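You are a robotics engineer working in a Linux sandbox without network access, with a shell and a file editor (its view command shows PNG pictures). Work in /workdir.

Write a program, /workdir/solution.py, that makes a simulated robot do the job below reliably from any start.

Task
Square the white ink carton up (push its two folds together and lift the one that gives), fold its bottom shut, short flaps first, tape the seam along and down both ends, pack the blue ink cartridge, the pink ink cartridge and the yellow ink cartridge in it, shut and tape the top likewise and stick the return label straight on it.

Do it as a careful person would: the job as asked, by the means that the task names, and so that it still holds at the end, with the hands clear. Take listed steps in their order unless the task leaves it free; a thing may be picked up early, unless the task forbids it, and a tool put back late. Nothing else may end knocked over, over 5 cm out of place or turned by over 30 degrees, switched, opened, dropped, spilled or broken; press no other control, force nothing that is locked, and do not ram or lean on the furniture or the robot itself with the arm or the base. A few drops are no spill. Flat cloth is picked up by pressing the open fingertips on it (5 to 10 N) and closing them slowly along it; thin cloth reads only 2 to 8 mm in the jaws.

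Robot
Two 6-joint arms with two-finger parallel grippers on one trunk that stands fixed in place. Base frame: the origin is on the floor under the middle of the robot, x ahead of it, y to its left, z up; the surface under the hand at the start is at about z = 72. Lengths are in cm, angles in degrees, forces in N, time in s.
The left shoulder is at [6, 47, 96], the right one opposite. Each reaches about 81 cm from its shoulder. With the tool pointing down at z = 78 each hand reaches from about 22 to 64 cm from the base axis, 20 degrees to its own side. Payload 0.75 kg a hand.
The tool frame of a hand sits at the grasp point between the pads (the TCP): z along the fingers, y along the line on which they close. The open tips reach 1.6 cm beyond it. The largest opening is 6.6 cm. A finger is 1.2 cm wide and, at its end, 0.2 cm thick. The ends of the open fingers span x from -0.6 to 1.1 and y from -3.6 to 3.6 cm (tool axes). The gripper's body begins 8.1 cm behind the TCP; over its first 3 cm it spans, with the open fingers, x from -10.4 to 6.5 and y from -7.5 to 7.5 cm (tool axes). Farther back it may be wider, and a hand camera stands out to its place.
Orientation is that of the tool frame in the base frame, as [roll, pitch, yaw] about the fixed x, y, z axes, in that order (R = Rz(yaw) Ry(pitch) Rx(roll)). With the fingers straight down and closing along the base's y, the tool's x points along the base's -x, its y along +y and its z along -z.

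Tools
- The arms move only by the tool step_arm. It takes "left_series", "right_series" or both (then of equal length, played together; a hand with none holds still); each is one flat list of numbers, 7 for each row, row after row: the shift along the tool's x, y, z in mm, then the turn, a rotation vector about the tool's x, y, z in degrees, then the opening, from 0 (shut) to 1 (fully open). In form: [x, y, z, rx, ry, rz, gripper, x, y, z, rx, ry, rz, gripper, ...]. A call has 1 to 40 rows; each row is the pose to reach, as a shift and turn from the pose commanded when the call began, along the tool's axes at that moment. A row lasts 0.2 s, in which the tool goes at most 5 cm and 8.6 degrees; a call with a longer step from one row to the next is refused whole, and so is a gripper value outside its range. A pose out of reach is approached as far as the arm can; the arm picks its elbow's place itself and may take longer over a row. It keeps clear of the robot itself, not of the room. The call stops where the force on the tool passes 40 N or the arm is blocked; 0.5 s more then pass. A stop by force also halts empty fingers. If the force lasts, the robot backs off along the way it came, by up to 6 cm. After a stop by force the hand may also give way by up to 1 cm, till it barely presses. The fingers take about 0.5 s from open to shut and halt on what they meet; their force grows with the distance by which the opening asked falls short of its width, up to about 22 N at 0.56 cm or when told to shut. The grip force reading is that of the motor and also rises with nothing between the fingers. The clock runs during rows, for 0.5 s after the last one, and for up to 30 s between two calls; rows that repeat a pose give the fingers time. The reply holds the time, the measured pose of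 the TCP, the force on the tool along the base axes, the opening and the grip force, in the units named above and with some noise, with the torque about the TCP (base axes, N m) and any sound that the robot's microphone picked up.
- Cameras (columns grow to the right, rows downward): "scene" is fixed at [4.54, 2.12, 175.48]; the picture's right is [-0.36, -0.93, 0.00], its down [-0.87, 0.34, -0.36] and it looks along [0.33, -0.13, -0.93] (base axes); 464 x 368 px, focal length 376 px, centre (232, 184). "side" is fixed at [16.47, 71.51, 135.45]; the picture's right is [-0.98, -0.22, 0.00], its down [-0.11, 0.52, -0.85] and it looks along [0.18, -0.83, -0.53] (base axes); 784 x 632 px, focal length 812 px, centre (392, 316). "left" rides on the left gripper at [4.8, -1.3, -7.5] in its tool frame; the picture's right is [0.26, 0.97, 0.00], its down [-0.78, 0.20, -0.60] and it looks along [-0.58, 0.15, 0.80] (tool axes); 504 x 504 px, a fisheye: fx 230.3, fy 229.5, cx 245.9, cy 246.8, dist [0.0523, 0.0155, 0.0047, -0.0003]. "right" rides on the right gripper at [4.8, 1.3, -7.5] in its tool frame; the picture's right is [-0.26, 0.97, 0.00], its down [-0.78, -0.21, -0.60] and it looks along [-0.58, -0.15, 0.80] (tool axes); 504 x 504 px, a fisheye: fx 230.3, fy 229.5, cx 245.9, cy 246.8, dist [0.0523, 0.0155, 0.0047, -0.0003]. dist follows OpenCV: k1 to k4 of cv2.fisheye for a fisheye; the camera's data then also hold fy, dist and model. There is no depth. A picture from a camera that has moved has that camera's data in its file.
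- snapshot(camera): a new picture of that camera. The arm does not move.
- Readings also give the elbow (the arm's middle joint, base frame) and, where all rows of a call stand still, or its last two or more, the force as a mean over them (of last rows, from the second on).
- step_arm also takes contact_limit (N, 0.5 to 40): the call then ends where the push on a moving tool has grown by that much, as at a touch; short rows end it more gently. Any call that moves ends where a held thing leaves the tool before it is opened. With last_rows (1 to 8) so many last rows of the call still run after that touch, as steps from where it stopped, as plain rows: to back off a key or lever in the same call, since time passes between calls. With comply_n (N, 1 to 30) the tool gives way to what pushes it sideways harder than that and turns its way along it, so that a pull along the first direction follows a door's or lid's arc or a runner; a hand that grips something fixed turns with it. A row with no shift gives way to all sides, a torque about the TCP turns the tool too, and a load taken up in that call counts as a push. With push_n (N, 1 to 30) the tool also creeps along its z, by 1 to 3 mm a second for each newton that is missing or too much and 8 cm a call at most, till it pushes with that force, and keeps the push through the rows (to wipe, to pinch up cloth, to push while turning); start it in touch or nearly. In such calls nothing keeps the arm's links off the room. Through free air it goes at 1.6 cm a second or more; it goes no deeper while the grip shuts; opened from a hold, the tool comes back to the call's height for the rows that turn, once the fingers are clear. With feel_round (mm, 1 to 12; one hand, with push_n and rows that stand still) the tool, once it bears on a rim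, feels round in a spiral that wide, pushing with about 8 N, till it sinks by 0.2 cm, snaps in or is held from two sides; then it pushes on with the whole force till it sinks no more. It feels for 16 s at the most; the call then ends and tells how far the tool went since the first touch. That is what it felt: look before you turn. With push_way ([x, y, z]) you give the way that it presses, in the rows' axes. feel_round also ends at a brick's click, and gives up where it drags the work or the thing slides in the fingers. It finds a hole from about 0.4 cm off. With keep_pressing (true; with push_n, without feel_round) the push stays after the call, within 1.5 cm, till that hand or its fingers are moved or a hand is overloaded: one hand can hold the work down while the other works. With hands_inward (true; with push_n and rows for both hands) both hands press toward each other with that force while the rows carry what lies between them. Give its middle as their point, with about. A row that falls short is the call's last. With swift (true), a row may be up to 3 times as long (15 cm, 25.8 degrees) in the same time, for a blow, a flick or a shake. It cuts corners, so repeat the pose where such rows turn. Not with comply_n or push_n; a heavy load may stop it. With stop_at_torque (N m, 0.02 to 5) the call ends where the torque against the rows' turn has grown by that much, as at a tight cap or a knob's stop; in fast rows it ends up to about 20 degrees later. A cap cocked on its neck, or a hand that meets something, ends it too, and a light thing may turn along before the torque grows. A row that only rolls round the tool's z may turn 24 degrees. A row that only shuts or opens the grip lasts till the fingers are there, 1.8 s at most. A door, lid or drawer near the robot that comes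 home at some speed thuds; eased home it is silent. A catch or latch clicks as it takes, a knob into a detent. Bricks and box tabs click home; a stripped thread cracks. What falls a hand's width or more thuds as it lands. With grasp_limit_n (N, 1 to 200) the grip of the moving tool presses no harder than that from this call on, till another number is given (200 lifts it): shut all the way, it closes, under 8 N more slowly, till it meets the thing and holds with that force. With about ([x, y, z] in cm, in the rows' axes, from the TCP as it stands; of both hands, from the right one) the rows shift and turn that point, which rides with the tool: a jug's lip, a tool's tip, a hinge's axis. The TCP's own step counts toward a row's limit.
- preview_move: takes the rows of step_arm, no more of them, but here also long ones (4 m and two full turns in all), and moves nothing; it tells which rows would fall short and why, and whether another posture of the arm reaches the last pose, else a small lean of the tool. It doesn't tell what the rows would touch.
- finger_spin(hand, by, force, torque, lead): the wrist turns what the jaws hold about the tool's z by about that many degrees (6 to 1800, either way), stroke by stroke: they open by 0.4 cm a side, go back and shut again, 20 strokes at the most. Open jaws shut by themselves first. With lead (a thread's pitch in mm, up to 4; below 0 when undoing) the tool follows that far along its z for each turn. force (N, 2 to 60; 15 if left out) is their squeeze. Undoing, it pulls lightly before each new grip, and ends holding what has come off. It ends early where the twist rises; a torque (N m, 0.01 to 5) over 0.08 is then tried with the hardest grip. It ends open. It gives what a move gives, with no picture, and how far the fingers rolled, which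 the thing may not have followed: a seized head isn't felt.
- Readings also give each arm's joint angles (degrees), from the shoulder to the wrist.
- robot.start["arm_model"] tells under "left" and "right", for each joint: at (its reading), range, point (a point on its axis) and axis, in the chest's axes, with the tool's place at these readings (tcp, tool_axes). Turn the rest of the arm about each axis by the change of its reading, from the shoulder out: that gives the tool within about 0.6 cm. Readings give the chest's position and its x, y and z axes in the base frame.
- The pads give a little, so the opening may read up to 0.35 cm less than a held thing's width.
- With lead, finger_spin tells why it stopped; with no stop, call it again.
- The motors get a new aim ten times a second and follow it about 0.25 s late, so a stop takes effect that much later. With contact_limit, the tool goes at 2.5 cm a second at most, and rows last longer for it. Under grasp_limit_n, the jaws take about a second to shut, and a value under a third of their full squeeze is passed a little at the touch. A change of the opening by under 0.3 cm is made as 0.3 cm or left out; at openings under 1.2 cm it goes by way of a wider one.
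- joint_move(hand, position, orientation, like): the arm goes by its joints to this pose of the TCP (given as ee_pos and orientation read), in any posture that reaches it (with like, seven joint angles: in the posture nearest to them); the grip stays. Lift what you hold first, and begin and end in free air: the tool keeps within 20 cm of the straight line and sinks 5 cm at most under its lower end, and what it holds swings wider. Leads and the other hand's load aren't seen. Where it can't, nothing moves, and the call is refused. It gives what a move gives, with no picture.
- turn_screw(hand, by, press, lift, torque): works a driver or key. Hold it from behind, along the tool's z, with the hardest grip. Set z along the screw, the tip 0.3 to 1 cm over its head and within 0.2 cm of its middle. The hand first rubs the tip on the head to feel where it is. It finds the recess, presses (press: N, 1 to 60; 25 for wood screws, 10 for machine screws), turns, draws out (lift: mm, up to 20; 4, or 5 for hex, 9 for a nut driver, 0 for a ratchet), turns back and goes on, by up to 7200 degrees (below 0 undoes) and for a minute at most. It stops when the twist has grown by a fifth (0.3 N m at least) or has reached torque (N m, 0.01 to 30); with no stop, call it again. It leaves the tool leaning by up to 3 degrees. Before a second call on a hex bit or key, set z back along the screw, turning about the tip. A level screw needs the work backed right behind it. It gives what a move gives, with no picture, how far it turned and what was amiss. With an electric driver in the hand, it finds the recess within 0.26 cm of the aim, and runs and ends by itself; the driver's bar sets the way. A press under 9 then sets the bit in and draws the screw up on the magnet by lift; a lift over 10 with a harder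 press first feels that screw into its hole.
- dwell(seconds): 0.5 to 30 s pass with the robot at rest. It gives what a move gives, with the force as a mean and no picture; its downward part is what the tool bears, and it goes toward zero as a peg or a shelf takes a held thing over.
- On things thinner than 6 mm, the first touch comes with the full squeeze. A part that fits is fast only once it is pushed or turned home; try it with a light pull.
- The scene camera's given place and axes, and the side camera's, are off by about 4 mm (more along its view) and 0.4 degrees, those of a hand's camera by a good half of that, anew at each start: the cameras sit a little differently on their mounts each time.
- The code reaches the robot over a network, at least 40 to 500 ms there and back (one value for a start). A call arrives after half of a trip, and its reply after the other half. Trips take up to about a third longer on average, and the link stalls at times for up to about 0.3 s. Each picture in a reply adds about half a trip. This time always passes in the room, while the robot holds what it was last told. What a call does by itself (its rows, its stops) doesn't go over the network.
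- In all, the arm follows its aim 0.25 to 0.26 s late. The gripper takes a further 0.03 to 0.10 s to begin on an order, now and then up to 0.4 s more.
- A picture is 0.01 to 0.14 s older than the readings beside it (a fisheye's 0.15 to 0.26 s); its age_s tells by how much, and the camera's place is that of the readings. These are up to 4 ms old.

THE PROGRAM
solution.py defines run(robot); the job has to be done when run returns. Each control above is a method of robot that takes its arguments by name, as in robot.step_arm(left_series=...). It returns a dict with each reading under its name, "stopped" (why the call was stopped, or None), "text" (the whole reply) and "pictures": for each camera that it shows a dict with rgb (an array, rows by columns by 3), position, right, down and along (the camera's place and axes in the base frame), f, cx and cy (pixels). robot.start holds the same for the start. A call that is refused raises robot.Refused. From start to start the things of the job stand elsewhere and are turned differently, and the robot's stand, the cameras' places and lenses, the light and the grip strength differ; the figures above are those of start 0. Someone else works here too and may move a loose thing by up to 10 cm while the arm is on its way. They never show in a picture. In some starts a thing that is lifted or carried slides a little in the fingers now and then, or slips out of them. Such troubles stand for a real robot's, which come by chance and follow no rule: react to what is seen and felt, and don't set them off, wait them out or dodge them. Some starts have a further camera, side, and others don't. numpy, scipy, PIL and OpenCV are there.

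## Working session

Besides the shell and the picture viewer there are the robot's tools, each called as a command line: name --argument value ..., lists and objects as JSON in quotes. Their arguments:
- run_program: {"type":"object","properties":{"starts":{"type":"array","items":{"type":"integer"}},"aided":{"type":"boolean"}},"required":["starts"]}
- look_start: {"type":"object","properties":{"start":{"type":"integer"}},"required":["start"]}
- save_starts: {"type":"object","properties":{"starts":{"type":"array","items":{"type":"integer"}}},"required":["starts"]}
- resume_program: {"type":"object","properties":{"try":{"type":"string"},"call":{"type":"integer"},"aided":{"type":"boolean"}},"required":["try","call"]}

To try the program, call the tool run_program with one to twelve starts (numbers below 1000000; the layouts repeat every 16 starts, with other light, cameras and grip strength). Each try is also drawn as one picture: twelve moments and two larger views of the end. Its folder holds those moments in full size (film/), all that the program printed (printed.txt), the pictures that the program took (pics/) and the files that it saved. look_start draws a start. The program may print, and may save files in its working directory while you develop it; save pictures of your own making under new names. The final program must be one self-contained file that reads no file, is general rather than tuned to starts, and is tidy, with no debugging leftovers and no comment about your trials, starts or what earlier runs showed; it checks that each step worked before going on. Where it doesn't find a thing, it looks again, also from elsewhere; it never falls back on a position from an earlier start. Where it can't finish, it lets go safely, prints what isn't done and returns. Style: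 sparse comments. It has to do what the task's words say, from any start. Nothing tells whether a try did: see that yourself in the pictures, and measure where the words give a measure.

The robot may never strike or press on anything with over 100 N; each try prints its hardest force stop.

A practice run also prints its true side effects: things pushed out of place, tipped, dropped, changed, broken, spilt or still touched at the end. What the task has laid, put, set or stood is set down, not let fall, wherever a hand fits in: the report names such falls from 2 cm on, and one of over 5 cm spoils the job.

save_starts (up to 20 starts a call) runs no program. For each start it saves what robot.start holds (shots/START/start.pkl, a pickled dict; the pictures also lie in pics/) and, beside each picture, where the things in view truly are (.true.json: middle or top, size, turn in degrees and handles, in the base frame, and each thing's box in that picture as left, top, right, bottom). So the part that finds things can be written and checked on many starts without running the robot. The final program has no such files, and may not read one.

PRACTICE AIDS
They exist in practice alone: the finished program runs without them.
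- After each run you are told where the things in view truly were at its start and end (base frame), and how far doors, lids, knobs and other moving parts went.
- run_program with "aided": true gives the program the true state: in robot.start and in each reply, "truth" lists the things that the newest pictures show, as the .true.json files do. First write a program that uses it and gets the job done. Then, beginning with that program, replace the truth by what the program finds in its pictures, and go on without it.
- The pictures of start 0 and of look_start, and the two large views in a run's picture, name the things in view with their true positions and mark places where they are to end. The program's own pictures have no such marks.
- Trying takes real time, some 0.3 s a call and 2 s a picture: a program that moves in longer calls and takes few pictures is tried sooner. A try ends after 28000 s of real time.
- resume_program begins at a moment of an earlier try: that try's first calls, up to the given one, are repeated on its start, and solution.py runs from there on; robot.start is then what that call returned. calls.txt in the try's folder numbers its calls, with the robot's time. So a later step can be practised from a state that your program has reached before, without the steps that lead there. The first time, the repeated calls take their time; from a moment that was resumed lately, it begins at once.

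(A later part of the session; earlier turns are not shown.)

```bash
cd /workdir; cat dev/calib.py dev/see.py dev/find.py
```

```text
PARKED = {'left': np.array([12., -30, 112, 0, 85, 0]), 'right': np.array([-12., -30, 112, 0, 85, 0])}
SURVEY = [(-7, -15, 128, 0, 55, -100), (0, -5, 125, 45, 55, -90), (15, 5, 118, 55, 50, -20), (28, 2, 118, 30, 35, 40),
          (36, 22, 71, 0, 92, 115), (42, 8, 100, 0, 55, 10), (48, 4, 118, -50, 50, 70), (22, -15, 128, -35, 60, 125)]
GRAIN_SCALE = 6
GRAIN_GRID = np.dstack(np.meshgrid(np.arange(16, 92, 1 / GRAIN_SCALE), np.arange(-76, 76, 1 / GRAIN_SCALE), TABLE, indexing='ij'))
FINGER_CORNERS = np.array([[0.9, -3.3, 1.6], [0.9, 3.3, 1.6]])


def blur(image, sigma):
    return cv2.GaussianBlur(image, (0, 0), sigma)


def is_wood(rgb):
    hue, saturation, value = cv2.split(cv2.cvtColor(rgb, cv2.COLOR_RGB2HSV))
    return (hue > 11) & (hue < 33) & (saturation > 75) & (value > 50)


def grain(camera):
    """The table's grain as seen from straight above, and where it is seen."""
    image = camera.sample(GRAIN_GRID)
    mask = cv2.morphologyEx(is_wood(image).astype(np.uint8), cv2.MORPH_CLOSE, np.ones((3, 3)))
    mask = cv2.erode(mask, np.ones((7, 7))).astype(np.float32)
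    rays = camera.T[:3, 3] - GRAIN_GRID
    mask *= rays[..., 2] / (rays**2).sum(2) * camera.focal[0] > 2
    smooth = lambda a, sigma: blur(a * mask, sigma) / (blur(mask, sigma) + 1e-3)
    shade = np.log(image[..., :2].astype(np.float32).sum(2) + 20)
    bands = smooth(shade, 1) - smooth(shade, 6)
    return bands / np.sqrt(smooth(bands**2, 12) + 1e-5) * mask, mask


def match_grain(view, chart, half, search):
    """Places in a view, the same places in the chart, and weights that are low along the grain."""
    found = []
    padded = np.pad(chart[0], search)
    for i in range(half, view[0].shape[0] - half, 20):
        for j in range(half, view[0].shape[1] - half, 20):
            patch = np.s_[i - half:i + half + 1, j - half:j + half + 1]
            if view[1][patch].mean() < 0.6 or chart[1][patch].mean() < 0.5:
                continue
            region = padded[i - half:i + half + 1 + 2 * search, j - half:j + half + 1 + 2 * search]
            scores = cv2.matchTemplate(region, view[0][patch], cv2.TM_CCORR_NORMED)
            _, top, _, (v, u) = cv2.minMaxLoc(scores)
            if top < 0.35 or min(u, v) == 0 or max(u, v) == 2 * search:
                continue
            n = scores[u - 1:u + 2, v - 1:v + 2]
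            cross = (n[0, 0] + n[2, 2] - n[0, 2] - n[2, 0]) / 4
            curvature = -np.array([[n[0, 1] + n[2, 1] - 2 * top, cross], [cross, n[1, 0] + n[1, 2] - 2 * top]])
            sharp, axes = np.linalg.eigh(curvature)
            if sharp[0] > 1e-6:
                d = np.linalg.solve(curvature, [(n[2, 1] - n[0, 1]) / 2, (n[1, 2] - n[1, 0]) / 2]).clip(-1, 1)
                d = np.append(d + [u - search, v - search], 0) / GRAIN_SCALE
                found.append((GRAIN_GRID[i, j], GRAIN_GRID[i, j] + d, (axes * (sharp / sharp[1])**0.75) @ axes.T * top))
    return [np.array(column) for column in zip(*found)]


def finger_corners(views):
    """The pixels of the open fingers' corners: they are what stays dark in all views."""
    bright = np.max([view.rgb.max(2) for view in views], 0).astype(np.float32)
    found = []
    for corner in FINGER_CORNERS:
        u, v = views[0].project(apply(views[0].T @ inverse(views[0].in_hand), corner)).round().astype(int)
        window = cv2.resize(bright[v - 25:v + 25, u - 25:u + 25], None, fx=4, fy=4)
        rows, columns = np.nonzero(window < np.percentile(window, [8, 60]).mean())
        k = np.argmax(-np.sign(corner[1]) * columns - 1.5 * rows)
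        found.append((np.array([columns[k], rows[k]]) + 0.5) / 4 - 0.5 + [u - 25, v - 25])
    return np.array(found)


def fit_arms(scene, views):
    """Joint offsets, camera mounts and the scene camera's error that make all views of the grain agree."""
    scale = np.r_[[0.4] * 6, np.tile(np.r_[[1] * 3, [3] * 3, [0.25] * 6], 2)]
    corners = {hand: finger_corners([view for view in views if view.name == hand]) for hand in HANDS}
    given = scene.T

    def place(u):
        x = u * scale
        arms = {hand: (p[:6], nudge(p[6:])) for hand, p in zip(HANDS, x[6:].reshape(2, 12))}
        scene.T = given @ nudge(x)
        for view in views:
            view.tool = chain(view.name, view.angles + arms[view.name][0])[0]
            view.T = view.tool @ arms[view.name][1] @ view.in_hand
        return arms

    def residuals(u):
        place(u)
        errors = [np.einsum('nij,nj->ni', weights, (view.on_plane(seen, Z * TABLE) - scene.on_plane(charted, Z * TABLE))[:, :2]).ravel() / spread
                  for view, seen, charted, weights in pairs]
        for hand in HANDS:
            view = next(view for view in views if view.name == hand)
            errors += [(view.project(apply(view.tool, FINGER_CORNERS)) - corners[hand]).ravel() / 3] * 12
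        return np.concatenate(errors + [u / 2] * 4)

    u = np.zeros(len(scale))
    for half, search, spread in ((30, 40, 1.), (30, 18, 0.4), (22, 7, 0.25), (20, 3, 0.2)):
        chart, pairs = grain(scene), []
        for view in views:
            found = match_grain(grain(view), chart, half, search)
            if found:
                pairs.append((view, view.project(found[0]), scene.project(found[1]), found[2]))
        u = least_squares(residuals, u, loss='cauchy', max_nfev=15).x
        arms = place(u)
    counts = {hand: sum(len(p[1]) for p in pairs if p[0].name == hand) for hand in HANDS}
    good = min(counts.values()) > 100 and np.median(np.abs(residuals(u))) * spread < 0.05
    print(counts, np.median(np.abs(residuals(u))) * spread, (u * scale)[:6], '\n', (u * scale)[6:].reshape(2, 12))
    place(u)
    return good, arms, inverse(given) @ scene.T


def calibrate(rig):
    rig.go(**PARKED, grip={'left': 1, 'right': 1}, speed=4, hold=1)
    scene, views = rig.picture('scene'), []
    for angles in SURVEY:
        rig.go(**{hand: angles * MIRROR[hand] for hand in HANDS}, speed=4, hold=1)
        views += [rig.picture(hand) for hand in HANDS]
    good, arms, rig.scene_fix = fit_arms(scene, views)
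    for hand, arm in rig.arms.items():
        arm.offset, arm.mount = arms[hand]
        arm.aim = arm.aim + arm.offset
    return good


def ramp(values, low, high):
    return np.clip((values - low) / (high - low), 0, 1).astype(np.float32)


def corners(box):
    frame, half = box
    return apply(frame, half * list(itertools.product((-1, 1), repeat=3)))


def disc(x, y, radius, *heights):
    return np.array([[x + radius * cos(a), y + radius * sin(a), z] for a in range(0, 360, 12) for z in heights])


def outline(camera, solids):
    """Points on the joint outline of convex solids, and points just ahead of them, as weights on all their corners."""
    points, total = np.vstack(solids), sum(map(len, solids))
    view = apply(inverse(camera.T), points)
    flat, pixels = (1000 * view[:, :2] / view[:, 2:]).astype(np.float32), camera.project(points)
    firsts = np.cumsum([0, *map(len, solids)])
    hulls = [first + cv2.convexHull(flat[first:last], returnPoints=False).ravel() for first, last in zip(firsts, firsts[1:])]
    here, ahead = [], []
    for rim in hulls:
        for i, j in zip(rim, np.roll(rim, -1)):
            count = round(np.linalg.norm(pixels[i] - pixels[j]) / 2.5)
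            a, b = np.eye(1, total, i)[0], np.eye(1, total, j)[0]
            for t in (np.arange(count) + 0.5) / max(count, 1):
                p = (a + t * (b - a)) @ view
                if all(other is rim or cv2.pointPolygonTest(flat[other], tuple(1000 * p[:2] / p[2]), True) < -1 for other in hulls):
                    here.append(a + t * (b - a))
                    ahead.append(a + (t + 0.01) * (b - a))
    return np.array(here), np.array(ahead)


def fit_outline(camera, likeness, solids, start, spread, searches=(6, 3, 2, 2)):
    """Adjusts the numbers that place some solids till these cover what is bright; gives also the share of outline found."""
    x = start = np.asarray(start, float)
    for search in searches:
        here, ahead = outline(camera, solids(x))
        seen = lambda weights, x: camera.project(weights @ np.vstack(solids(x)))
        pixels = seen(here, x)
        normals = (seen(ahead, x) - pixels) @ [[0, -1], [1, 0]]
        normals /= np.linalg.norm(normals, axis=1, keepdims=True)
        steps = np.arange(-search - 1.5, search + 1.6, 0.25)
        across = (pixels[:, None] + steps[:, None] * normals[:, None]).astype(np.float32)
        profiles = cv2.remap(likeness, across[..., 0], across[..., 1], cv2.INTER_LINEAR, borderValue=math.nan)
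        drops = np.nan_to_num(sum(profiles[:, k:k - 12] - profiles[:, 12 - k:len(steps) - k] for k in range(5)) / 5)
        best = (drops * (1 - 0.25 * (steps[6:-6] / search)**2)).argmax(1)
        weights = ramp(drops.max(1), 0.15, 0.5)
        targets = pixels + steps[6 + best, None] * normals
        errors = lambda x: ((seen(here, x) - targets) * normals).sum(1)
        x = least_squares(lambda x: np.r_[weights * errors(x), *[(x - start) / spread / 3] * 9], x, loss='cauchy', f_scale=search / 4, x_scale=spread, max_nfev=12).x
    return x, np.mean(weights * (np.abs(errors(x)) < 1.2))


def coolness(camera):
    """High for blue, zero for grey and low for wood and tape; unknown outside a fisheye's circle."""
    r, g, b = cv2.split(blur(camera.rgb.astype(np.float32), 0.7))
    ratio = (b - r) / (b + r + 15)
    if camera.dist is not None:
        ratio[np.hypot(*(np.indices(r.shape) - camera.centre[::-1, None, None])) > camera.bent(1.09) * camera.focal[1]] = math.nan
    return ratio


def rounded(box, radius):
    frame, half = box
    return np.vstack([corners((frame, half - radius * (1 - unit(way)))) for way in itertools.product((0, 1), repeat=3) if any(way)])


ROLLER = 1.2
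GUN_BLUE = [rounded(span([-29.4, 2.16, -1.4], [-16.35, 4.3, 1.5]), 0.4), disc(-10.54, 5.95, 3.67, 2.52)]
GUN_TAPE = np.vstack([disc(0, 0, ROLLER, -2.4, 2.4), disc(-10.54, 5.95, 5.35, -2.4, 2.4)])


def see_held_gun(rig):
    """The gun's frame, which lies in its roller, in the tool's; the handle turns, slides and twists between the pads."""
    camera, tool = rig.picture('right'), rig.right.at
    hold = lambda x: pose([0.35, x[1], 0.5], rot(Y, x[2]) @ rot(Z, x[3]) @ rot(X, x[4] + 180)) @ pose([-x[0], -3.25, 1.65])
    solids, likeness = lambda x: [apply(tool @ hold(x), part) for part in GUN_BLUE], coolness(camera)
    x, share = max((fit_outline(camera, likeness, solids, [-19.2, 0, droop, 0, -2.5], [0.5, 0.2, 10, 3, 1], (40, 25, 12, 6, 3, 2))
                    for droop in (-44, -34, -20)), key=lambda fit: fit[1])
    rig.fitted = np.r_[x, share]
    return hold(x)


def see_roller(rig, hold):
    """By how much the roller, hovering over the carton, lies off its reckoned place, in the gun's frame."""
    camera, gun = rig.picture('scene'), rig.right.at @ hold
    near = np.hypot(*(np.indices(camera.rgb.shape[:2]) - camera.project(gun[:3, 3])[::-1, None, None])) < 20
    likeness = np.where(near, ramp(-coolness(camera), 0.08, 0.3), math.nan)
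    x, share = fit_outline(camera, likeness, lambda x: [apply(gun, GUN_TAPE + [0, *x])], [0, 0], [1, 1], (7, 4, 2, 2))
    print('  roller seen', x, share)
    return np.array([0, *x])


def brush(pixels):
    return cv2.getStructuringElement(cv2.MORPH_ELLIPSE, (2 * pixels + 1,) * 2)


def grown(mask, pixels):
    return cv2.dilate(np.uint8(mask), brush(pixels)) > 0


def closed(image, pixels):
    return cv2.morphologyEx(np.float32(image), cv2.MORPH_CLOSE, brush(pixels))


def pixel_grid(camera):
    return np.dstack(np.indices(camera.rgb.shape[:2])[::-1])


def render(camera, solids, origin, size):
    """The joint silhouette of convex solids in a window of a picture."""
    fine = 4 if max(size) < 200 else 2
    mask = np.zeros(size[::-1] * fine, np.uint8)
    for solid in solids:
        pixels = (camera.project(solid) - origin + 0.5) * fine - 0.5
        cv2.fillConvexPoly(mask, cv2.convexHull(np.int32(pixels.clip(-9999, 9999) * 16)), 255, shift=4)
    return blur(cv2.resize(mask, size, interpolation=cv2.INTER_AREA).astype(np.float32) / 255, 0.6)


def search(camera, seen, known, solids, x, reach):
    """Slides a guess (x, y and further numbers) to where its silhouette best covers what is seen."""
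    middle = np.vstack(solids(x)).mean(0)
    pixel = camera.project(middle)
    half = int(np.abs(camera.project(np.vstack(solids(x))) - pixel).max()) + 7
    sigma = max(1.5, half / 20)
    shape = blur(render(camera, solids(x), pixel - half, np.full(2, 2 * half + 1)), sigma)
    slid = lambda image, kernel: cv2.filter2D(image, -1, kernel, borderType=cv2.BORDER_CONSTANT)
    near = render(camera, [disc(*middle[:2], reach, middle[2])], 0, np.array(seen.shape[::-1])) > 0.5
    _, score, _, best = cv2.minMaxLoc(2 * slid(blur(seen * known, sigma), shape) - slid(known, shape**2), np.uint8(near))
    return score, x + np.r_[(camera.on_plane(best, middle) - middle)[:2], 0 * x[2:]]


def settle(camera, seen, known, solids, start, spread):
    """Adjusts the numbers that place some solids till these cover what is seen; gives the area explained and its share."""
    x = start
    for sigma in (3, 1.5, 0.7):
        pixels = camera.project(np.vstack(solids(x)))
        low, high = np.int32(np.clip([pixels.min(0) - 3 * sigma - 6, pixels.max(0) + 3 * sigma + 6], 0, seen.shape[::-1]))
        if min(high - low) < 8:
            return 0, 0, x
        window, stride = np.s_[low[1]:high[1], low[0]:high[0]], math.ceil(sigma)
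        shape = lambda x: render(camera, solids(x), low, high - low)
        errors = lambda x: np.r_[stride * blur((shape(x) - seen[window]) * known[window], sigma)[::stride, ::stride].ravel(), (x - start) / spread]
        travel = [np.abs(camera.project(np.vstack(solids(x + step))) - pixels).max() for step in np.diag(spread)]
        steps, error = np.diag(spread * sigma / np.maximum(travel, sigma)), errors(x)
        for _ in range(8):
            slopes = np.column_stack([errors(x + step) - errors(x - step) for step in steps]) / 2
            move = np.linalg.lstsq(slopes, -error, rcond=None)[0]
            trials = [x + part * move @ steps for part in (0, 0.4, 1, 2)]
            last, (error, x) = error @ error, min(zip(map(errors, trials), trials), key=lambda pair: pair[0] @ pair[0])
            if error @ error > 0.998 * last:
                break
    covered = shape(x)
    explained = (known[window] * covered * (2 * seen[window] - covered)).sum()
    return explained, explained / ((known[window] * covered**2).sum() + 0.05 * covered.sum() + 1), x


def from_above(camera):
    """A fisheye's picture as that of a plain camera which looks straight down."""
    plain = Camera({'position': camera.T[:3, 3], 'right': -Y, 'down': -X, 'along': -Z, 'f': 110, 'cx': 220, 'cy': 220, 'rgb': np.zeros((440, 440))})
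    places = plain.on_plane(pixel_grid(plain), TABLE * Z)
    plain.name, plain.rgb = camera.name, camera.sample(places, blur(camera.rgb, 0.8))
    return plain, plain.rays(pixel_grid(plain)) @ camera.T[:3, 2] > cos(59)


WOOD = np.array([0.77, 0.58, 0.29])


class View:
    """A picture's pixels, sorted by colour; the table's wood tells what white is."""

    def __init__(self, camera):
        self.camera, self.valid = (camera, True) if camera.dist is None else from_above(camera)
        rgb, self.rays = self.camera.rgb, self.camera.rays(pixel_grid(self.camera))
        white = np.median(camera.rgb[is_wood(camera.rgb)], 0) / WOOD
        r, g, b = cv2.split(blur(np.float32(rgb / np.where(rgb > 250, rgb.clip(1), white)), 0.5))
        hue, warmth = np.degrees(np.arctan2(3**0.5 * (g - b), 2 * r - g - b)), (r - b) / (r + b + 0.06) / 0.43
        self.bright = np.maximum(r, g).clip(b)
        strong = ramp((self.bright - np.minimum(r, g).clip(None, b)) / (self.bright + 0.1), 0.2, 0.4)
        near = lambda angle, width: strong * ramp(width - np.abs(wrap(hue - angle)), -3, 3)
        burnt = (rgb[..., 0] > 240) & (warmth < 1.1)
        self.tints = {'blue': near(205, 40), 'pink': near(335, 27), 'yellow': near(65 - 12 * (warmth - 1).clip(0), 21) * ~burnt}
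        self.pale = 1 - ramp(warmth, 0.2, 0.8)

    def pixels(self, length):
        return round(length * self.camera.focal[0] / (self.camera.T[2, 3] - TABLE - 4))

    def past(self, boxes, margin=0.):
        """The pixels that look past some boxes."""
        clear = np.ones(self.pale.shape, bool)
        for frame, half in boxes:
            origin, rays = apply(inverse(frame), self.camera.T[:3, 3]), self.rays @ frame[:3, :3] + 1e-9
            a, b = (-half - margin - origin) / rays, (half + margin - origin) / rays
            clear &= np.minimum(a, b).max(-1).clip(0) >= np.maximum(a, b).min(-1)
        return clear

    def free(self, rig, boxes):
        """The pixels in which the table, or a thing on it, is hidden neither by some boxes nor by an arm."""
        arms = [box for arm in rig.arms.values() for box in arm.boxes()]
        hidden = grown(~self.past(arms, 1.5) & (self.pale > 0.4) & (self.bright < 0.6), 2)
        return self.valid & ~self.past([rig.table]) & self.past(boxes, 0.5) & ~hidden

    def locate(self, seen, known, solids, starts, spread, reach):
        """The best fit from some starts; that from the first is kept if it does about as well."""
        evidence, starts = (self.camera, np.float32(seen), np.float32(known), solids), np.array(starts, float)
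        ranked = sorted((search(*evidence, x, reach) for x in starts), key=lambda pair: -pair[0])
        fits = [settle(*evidence, x, np.array(spread, float)) for x in (starts[0], *[x for _, x in ranked[:3]])]
        return max(fits, key=lambda fit: fit[0] * (1.04 if fit is fits[0] else 1))


def see_table(view):
    bare = ~grown((view.pale > 0.05) | (view.bright < 0.5), 2)
    low, high = np.percentile(view.camera.on_plane(pixel_grid(view.camera)[bare], TABLE * Z), [0.2, 99.8], 0)
    return span(low - 0.01 * Z, high)
```

```bash
cd /workdir; cat dev/dbg.py dev/env.py dev/explain.py dev/truth.py dev/go.sh dev/o.sh dev/e46.py dev/e47.py dev/sheet.py dev/crop.py; cat /tmp/t7.py
```

```text
import pickle, builtins, os, time
T0 = time.time()
np.set_printoptions(precision=2, suppress=True, linewidth=200)
_out = open('out.txt', 'w')
def print(*a, **k):
    builtins.print(*a, **k, file=_out, flush=True)
_Rig = Rig
class Rig(_Rig):
    calls = -1
    ignore = ()
    has_side = False
    quiet = False
    last_truth = {}
    def read(self, r):
        self.calls += 1
        with open('replies.txt', 'a') as f: f.write('#%d\n' % self.calls + r['text'] + '\n\n')
        extra = [l[:170] for l in r['text'].split('\n') if l and not re.match(r'(left|right)_|chest|stops so far|time_s|(left|right) joints allow|picture|heard: (rip|snap)', l)]
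        if extra and self.calls: print('  !!', self.calls, extra)
        return super().read(r)
    def plan(self, goals, speed, turn):
        rows = super().plan(goals, speed, turn)
        for h in goals:
            Q = np.array([r[h] for r in rows])
            if overrun(Q).any(): print('  !! limits', h, Q.min(0), Q.max(0))
            P = np.array([apply(chain(h, q)[0], hull(self.arms[h].grip)) for q in Q])
            boxes = {'platform': (pose([-10, 0, 80]), np.array([25, 70, 3.5]))}
            c = clearance(P, boxes['platform'])
            if c.min() < 0.3: print('  !! near platform', h, '%.1f' % c.min())
        return rows
    def snap(self, cam, tag):
        r = self.robot.snapshot(camera=cam)
        p = r['pictures'][cam]
        self.calls += 1
        self.last_truth = r
        pickle.dump(dict(cam=self.placed(cam, p).__dict__, pic=p, at={h: a.at for h, a in self.arms.items()}, q={h: a.q for h, a in self.arms.items()}, truth=r.get('truth')), open(f'{tag}_{cam}.pkl', 'wb'))
        cv2.imwrite(f'{tag}_{cam}.png', p['rgb'][..., ::-1])
        return r
    def picture(self, cam):
        return self.placed(cam, self.snap(cam, 'p%03d' % (self.calls + 1))['pictures'][cam])
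    def save(self, tag):
        more = {k: v for k, v in self.__dict__.items() if k not in ('robot', 'arms', 'left', 'right', 'reply', 'last_truth', 'things', 'home', 'doubted')}
        pack = lambda t: t and (type(t).__name__, {k: v for k, v in t.__dict__.items() if k != 'view'})
        pickle.dump(dict(arms={h: dict(a.__dict__) for h, a in self.arms.items()}, more=more, things={n: pack(t) for n, t in self.things.items()},
                         home=pack(self.home), doubted=pack(self.doubted)), open(f'ck_{self.calls}.pkl', 'wb'))
        print('ck', tag, self.calls, 't', round(self.reply['time_s']), 'real', round(time.time() - T0))
    def load(self, path):
        d = pickle.load(open('/workdir/runs/' + path, 'rb'))
        for h, a in self.arms.items():
            for k in set(d['arms'][h]) - {'reading', 'angles', 'opening', 'force'}: setattr(a, k, d['arms'][h][k])
        self.__dict__.update(d['more'])
        def unpack(p):
            if p:
                t = object.__new__(globals()[p[0]]); t.__dict__.update(p[1]); return t
        self.things = {n: unpack(p) for n, p in d['things'].items()}
        self.home, self.doubted = unpack(d['home']), unpack(d['doubted'])
        return self
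SHORT = {'left wall': 'LW', 'right wall': 'RW', 'back wall': 'BW', 'left bottom flap': 'lb', 'right bottom flap': 'rb', 'front bottom flap': 'fb', 'back bottom flap': 'bb', 'left top flap': 'lt', 'right top flap': 'rt', 'front top flap': 'ft', 'back top flap': 'bt'}
def state(r):
    s = ''
    for t in sorted(r.get('truth') or [], key=lambda t: t['name']):
        n = t['name'].replace('white ink carton', '').strip()
        if n in SHORT and round(t['now']) and n not in ('back wall', 'right wall'): s += ' %s=%d' % (SHORT[n], round(t['now']))
        elif n == '': s += ' C=%s/%d/%d' % (t['centre'], t['yaw'], t['tilt'])
    return s
def rep(rig, tag, cam=None, hands=HANDS, frame=np.eye(4)):
    r = rig.reply
    for c in (cam or '').split(): r = rig.snap(c, tag)
    f = lambda v, n=1: ','.join('%.*f' % (n, x) for x in v)
    print(tag, *['%s %s lag %s F %s |' % (h[0], f(apply(inverse(frame), rig.arms[h].tip)), f(rig.arms[h].lag @ frame[:3, :3]), f(rig.arms[h].force, 0)) for h in hands], state(r))
def thing(r, name):
    for t in r['truth']:
        if t['name'] == name: return t
def gun_in_tool(rig, r):
    t = thing(r, 'blue tape gun')
    c, h = apply(inverse(rig.right.at), [t['centre'], t['handles'][0]])
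    side = np.sign(c[1] - h[1])
    d = c - h
    u = unit([d[0], 0, d[2]])
    v = side * Y
    R = np.column_stack([u, v, np.cross(u, v)])
    a = math.degrees(math.atan2(d @ v, d @ u) - math.atan2(1.75, 9.35))
    R = R @ rot(Z, a)
    return pose(c - R @ [-13.75, 5.1, 0], R)
def trace(rig, tag, cam='scene'):
    if rig.quiet: cam = ''
    cam = ' '.join(c for c in cam.split() if c != 'side' or rig.has_side)
    rep(rig, '%03d%s' % (rig.calls, tag.replace(' ', '')), cam)
def report(rig, what, thing, guess, how):
    if thing is None: return print('  !!', what, guess.name, 'not seen %.2f' % rig.fitted)
    print(what, 'q%.2f' % thing.quality, compare(rig.last_truth.get('truth'), thing), '| off', ','.join('%.1f' % v for v in thing.numbers[:3] - guess.numbers[:3]), how or '')
def run_steps(rig, first=0, last=99):
    if not first: rig.has_side = 'side' in rig.robot.start['pictures']
    for k, (name, step, rounds) in enumerate(STEPS):
        if first <= k <= last:
            print('####', k, name)
            rig.step = k
            try: persist(rig, step, rounds)
            except Failed as why: return print('FAILED', why)
            rig.save('after %d' % k)
def seam_report(seam, goal, push, gun):
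    rig = seam.rig
    r = rig.last_truth
    angles = lambda G: '%3.0f %4.1f' % (math.degrees(math.atan2(-G[0, 0], -G[2, 0])), math.degrees(math.asin(G[1, 0])))
    f = lambda v: ','.join('%.1f' % x for x in v)
    line = '  %s p%s seen %s %s' % (f(goal), list(map(int, push)), f(gun[:3, 3]), angles(gun))
    if r.get('truth') and thing(r, 'blue tape gun'):
        G = inverse(seam.frame) @ rig.right.at @ gun_in_tool(rig, r) @ pose([.4, .05, 0])
        line += ' true %s %s' % (f(G[:3, 3]), angles(G))
    print(line, 'lead', f(seam.lead), 'dr %.0f' % rig.fitted[2], ''.join(rig.sounds).replace(',', '').split())
import sys, glob, pickle, json, os, time
os.chdir('/workdir')
for _f in ('lib', 'rig', 'calib', 'see', 'find', 'things', 'explain'):
    if os.path.exists(f'dev/{_f}.py'): exec(open(f'dev/{_f}.py').read())
np.set_printoptions(precision=2, suppress=True, linewidth=200)
def loadpic(f):
    d = pickle.load(open(f, 'rb'))
    c = Camera(d['pic']); c.__dict__.update(d['cam'])
    return c, d
def thing(d, name):
    return next((t for t in d['truth'] or [] if t['name'] == name), None)
def true_hold(d):
    t = thing(d, 'blue tape gun')
    if not t: return None
    c, h = apply(inverse(d['at']['right']), [t['centre'], t['handles'][0]])
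    v = np.sign(c[1] - h[1]) * Y
    d = c - h
    u = unit([d[0], 0, d[2]])
    R = np.column_stack([u, v, np.cross(u, v)])
    R = R @ rot(Z, math.degrees(math.atan2(d @ v, d @ u) - math.atan2(1.75, 9.35)))
    return pose(c - R @ [-14.15, 5.05, 0], R)
def ring(c, r, w, n=24):
    return np.array([[c[0] + r * cos(a), c[1] + r * sin(a), w] for a in np.linspace(0, 360, n, endpoint=False)])
def draw(im, cam, P, col=(0, 0, 255), s=1):
    for p in cam.project(P): cv2.circle(im, (int((p[0] + .5) * s * 8 - 4), int((p[1] + .5) * s * 8 - 4)), 8, col, -1, cv2.LINE_AA, 3)
def edges(box, n=20):
    F, h = box
    P = []
    for a in range(3):
        for s in itertools.product((-1, 1), repeat=2):
            for t in np.linspace(-1, 1, n): P.append(np.insert(np.array(s, float), a, t) * h)
    return apply(F, P)
def sheet(ims, cols, out='/tmp/a.png'):
    ims = list(ims) + [ims[0] * 0] * (-len(ims) % cols)
    cv2.imwrite(out, np.vstack([np.hstack(ims[i:i + cols]) for i in range(0, len(ims), cols)]))
class Fake:
    def __init__(s, q):
        s.arms = {h: Arm(h) for h in HANDS}
        for h, a in s.arms.items(): a.angles = np.array(q[h]); a.aim = a.angles
        s.things = {}; s.held = None
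def shot(n):
    st = pickle.load(open(f'shots/{n}/start.pkl', 'rb'))
    T = {}
    for f in glob.glob(f'shots/{n}/pics/000_*.true.json'):
        for t in json.load(open(f))['things']: T[t['name']] = t
    return Camera(st['pictures']['scene']), dict(truth=list(T.values()), q={h: np.delete(st[h + '_joint angles'], 2) * MIRROR[h] for h in HANDS})
def outlines(im, cam, solids, col=(0, 0, 255), s=1):
    for p in solids: cv2.polylines(im, [cv2.convexHull(np.int32(((cam.project(p) + .5) * s - .5) * 8))], True, col, 1, cv2.LINE_AA, 3)
exec(open('dev/job.py').read()); exec(open('dev/truth.py').read())
def offline(path, q=None):
    d = pickle.load(open('/workdir/runs/' + path, 'rb'))
    rig = object.__new__(Rig)
    rig.arms = {h: Arm(h) for h in HANDS}; rig.left, rig.right = rig.arms.values()
    for h, a in rig.arms.items(): a.__dict__.update(d['arms'][h])
    rig.__dict__.update(d['more'])
    def unpack(p):
        if p:
            t = object.__new__(globals()[p[0]]); t.__dict__.update(p[1]); return t
    rig.things = {n: unpack(p) for n, p in d['things'].items()}
    rig.home, rig.doubted = unpack(d['home']), unpack(d['doubted'])
    return rig
class Stop(Exception): pass
def dry(rig, step, *a):
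    """Runs a step's planning only."""
    def stop(*a, **k): raise Stop
    rig.swing = stop
    try: step(rig, *a)
    except Stop: pass

def explain(rig, make, option, least, made, boxes, skin):
    line = '  choose %s %s %.1f' % (make.__qualname__.split('.')[0], np.round(option, 1), least)
    if least > 2.5:
        names = {str(b[0]): n for n, b in [*[(n, t.box()) for n, t in rig.things.items()], ('platform', FURNITURE[0]), ('table', FURNITURE[1]), ('chest', FURNITURE[2])]}
        for hand, P in made.items():
            P = np.array(P)
            cost, q = strain(hand, P, rig.arms[hand].aim)
            Q, spare = postures(hand, P)
            Q = min(Q, key=lambda Q: np.abs(Q[0] - q).sum())
            line += ' | %s strain %.1f' % (hand[0], cost)
            if cost > 1.2: line += ' q %s..%s spare %.1f' % (Q.min(0).round(), Q.max(0).round(), spare.min())
            for k, box in enumerate(boxes):
                c = clearance(skin @ P[:, :3, :3].swapaxes(-1, -2) + P[:, None, :3, 3], box)
                if c.min() < 0.6: line += ' %s@%d %.1f' % (names.get(str(box[0]), k), c.argmin(), c.min())
    print(line)

def true_numbers(truth, thing):
    T = {t['name']: t for t in truth or []}
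    c = {n.replace('white ink carton', '').strip(): t for n, t in T.items() if 'carton' in n}
    if isinstance(thing, Cartridge):
        t = T.get(thing.colour + ' ink cartridge')
        return t and [*t['centre'][:2], thing.numbers[2] + wrap(t['yaw'] - thing.numbers[2], 180)]
    if isinstance(thing, Gun):
        t = T.get('blue tape gun')
        return t and [*(placed(*t['centre'], t['yaw']) @ pose([14.15, -5.05, 0]))[:2, 3], thing.numbers[2] + wrap(t['yaw'] - thing.numbers[2])]
    if isinstance(thing, Label):
        t = T.get('return label')
        return t and [*t['centre'][:2], wrap(t['yaw'] + 90)]
    if isinstance(thing, Flat) and 'left wall' in c:
        th, yaw = c['left wall']['now'], heading(-np.array(c['left wall']['axis']))
        return [*(np.array(c['left wall']['centre']) - rot(Z, yaw) @ [0, 11 - 7.5 * cos(th), 0])[:2], yaw, th]
    if isinstance(thing, Carton) and '' in c:
        t = c['']
        th = next((c[k]['now'] for k in ('left wall', 'right wall') if k in c), None) or (180 - c['back wall']['now'] if 'back wall' in c else 90)
        sign = 1 if thing.way == 'down' else -1
        mid = np.array([*t['centre'][:2], 0]) - 7.68 * rot(Z, t['yaw'] + 180) @ [cos(th), sign * sin(th), 0]
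        x = [*mid[:2], thing.yaw + wrap(t['yaw'] - thing.yaw, 180), th if sign > 0 else 180 - th]
        for key in thing.bent:
            flaps = [f for n, f in c.items() if ('bottom' if sign > 0 else 'top') + ' flap' in n and np.linalg.norm(np.array(f['pivot']) - thing.hinge(*key)[:3, 3]) < 4]
            x.append(flaps[0]['now'] if flaps else math.nan)
        return x
def compare(truth, thing):
    x = true_numbers(truth, thing)
    f = lambda v: ','.join('%.1f' % a if k < 4 else '%.0f' % a for k, a in enumerate(v))
    return '%s %s' % (thing.name[:6], f(thing.numbers)) + (' err ' + f(thing.numbers - x) if x else '')
#!/bin/bash
cd /workdir; cat dev/lib.py dev/rig.py dev/calib.py dev/see.py dev/find.py dev/things.py dev/job.py dev/dbg.py dev/explain.py dev/truth.py "$@" > solution.py; python3 -m py_compile solution.py
cat $(ls -d /workdir/runs/* | sort -V | tail -1)/out.txt
def run(robot):
    STEPS[1] = (*STEPS[1][:2], 7)
    run_steps(Rig(robot), 0, 2)
def run(robot):
    rig = Rig(robot)
    arm = rig.left
    for y in (5, 15, 25):
        for az in (0, -20, -40):
            rig.swing(left=tip_pose([42, y, 84], toward(az, 45, 90)))
            line = ''
            for z in (72.6, 80, 88):
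                xs = np.arange(42, 25, -1.)
                rows = [inverse(arm.sent) @ tip_pose([x, y, z], toward(az, 45, 90)) for x in xs]
                r = robot.preview_move(left_series=[round(float(v), 3) for D in rows for v in (*D[:3, 3] * 10, *rotvec(D[:3, :3]), 0)])
                m = re.search(r'rows? (\d+)', r['text'])
                if m:
                    T = tip_pose([xs[int(m[1]) - 1], y, z], toward(az, 45, 90))
                    print(y, az, z, 'x', xs[int(m[1]) - 1], 'wrist', apply(T, [0, 0, -HAND]), r['text'][:150] if z == 72.6 and az == 0 else '')
                else:
                    print(y, az, z, 'free', r['text'][:60])
import sys,glob,os,cv2,numpy as np
# usage: sheet.py out cols scale files...
out,cols,h=sys.argv[1],int(sys.argv[2]),int(sys.argv[3])
fs=sys.argv[4:]
ims=[]
for f in fs:
    im=cv2.imread(f); s=h/im.shape[0]
    im=cv2.resize(im,None,fx=s,fy=s,interpolation=cv2.INTER_CUBIC if s>1 else cv2.INTER_AREA)
    cv2.putText(im,os.path.basename(f)[:-4],(3,14),0,0.5,(0,255,255),1)
    ims.append(im)
w=max(i.shape[1] for i in ims); hh=max(i.shape[0] for i in ims)
rows=(len(ims)+cols-1)//cols
W=np.zeros((rows*hh,cols*w,3),np.uint8)
for k,i in enumerate(ims): W[k//cols*hh:k//cols*hh+i.shape[0],k%cols*w:k%cols*w+i.shape[1]]=i
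cv2.imwrite(out,W)
import sys,os,cv2,numpy as np
# crop.py out cols x0 y0 x1 y1 scale files
out,cols=sys.argv[1],int(sys.argv[2]); x0,y0,x1,y1=map(int,sys.argv[3:7]); s=float(sys.argv[7]); ims=[]
for f in sys.argv[8:]:
    im=cv2.resize(cv2.imread(f)[y0:y1,x0:x1],None,fx=s,fy=s,interpolation=cv2.INTER_CUBIC)
    cv2.putText(im,os.path.basename(f)[:-4],(3,14),0,0.5,(0,255,255),1); ims.append(im)
ims+=[ims[0]*0]*(-len(ims)%cols)
cv2.imwrite(out,np.vstack([np.hstack(ims[i:i+cols]) for i in range(0,len(ims),cols)]))
exec(open('/workdir/dev/env.py').read())
def room_of(n):
    cam, d = shot(n)
    rig = offline('070_start0/ck_28.pkl')
    rig.things = {}
    for t in (Label(0,0,0), Gun(0,0,0), Flat(0,0,0), *[Cartridge(c, 0,0,0) for c in COLOURS]):
        x = true_numbers(d['truth'], t)
        if x: rig.things[t.name] = t.at(x)
        else: print('no', t.name)
    v = View(cam); rig.table = see_table(v)
    for h, a in rig.arms.items(): a.angles = d['q'][h]
    rig.things['leaflet'] = Leaflet(95, 0, 0).found(rig, v, True)
    return rig
if __name__ == '__main__':
  for s in range(16):
    rig = room_of(s)
    t = time.time()
    way = clear_way(rig, rig.things['carton'])
    f = Flat(*way[-1][:2, 3], heading(way[-1][:3, 0]))
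    print(s, rig.things['leaflet'].numbers, rig.things['carton'].numbers, '->', f.numbers, 'room %.1f' % min(clearance(box_points(f.box(), 2), b) for b in rig.boxes('carton')), '%.1fs' % (time.time() - t))
    dry(rig, squeeze, f)
    dry(rig, stand, f.at(np.r_[f.numbers[:3] + [0.8, 0, 0], 40]))
```

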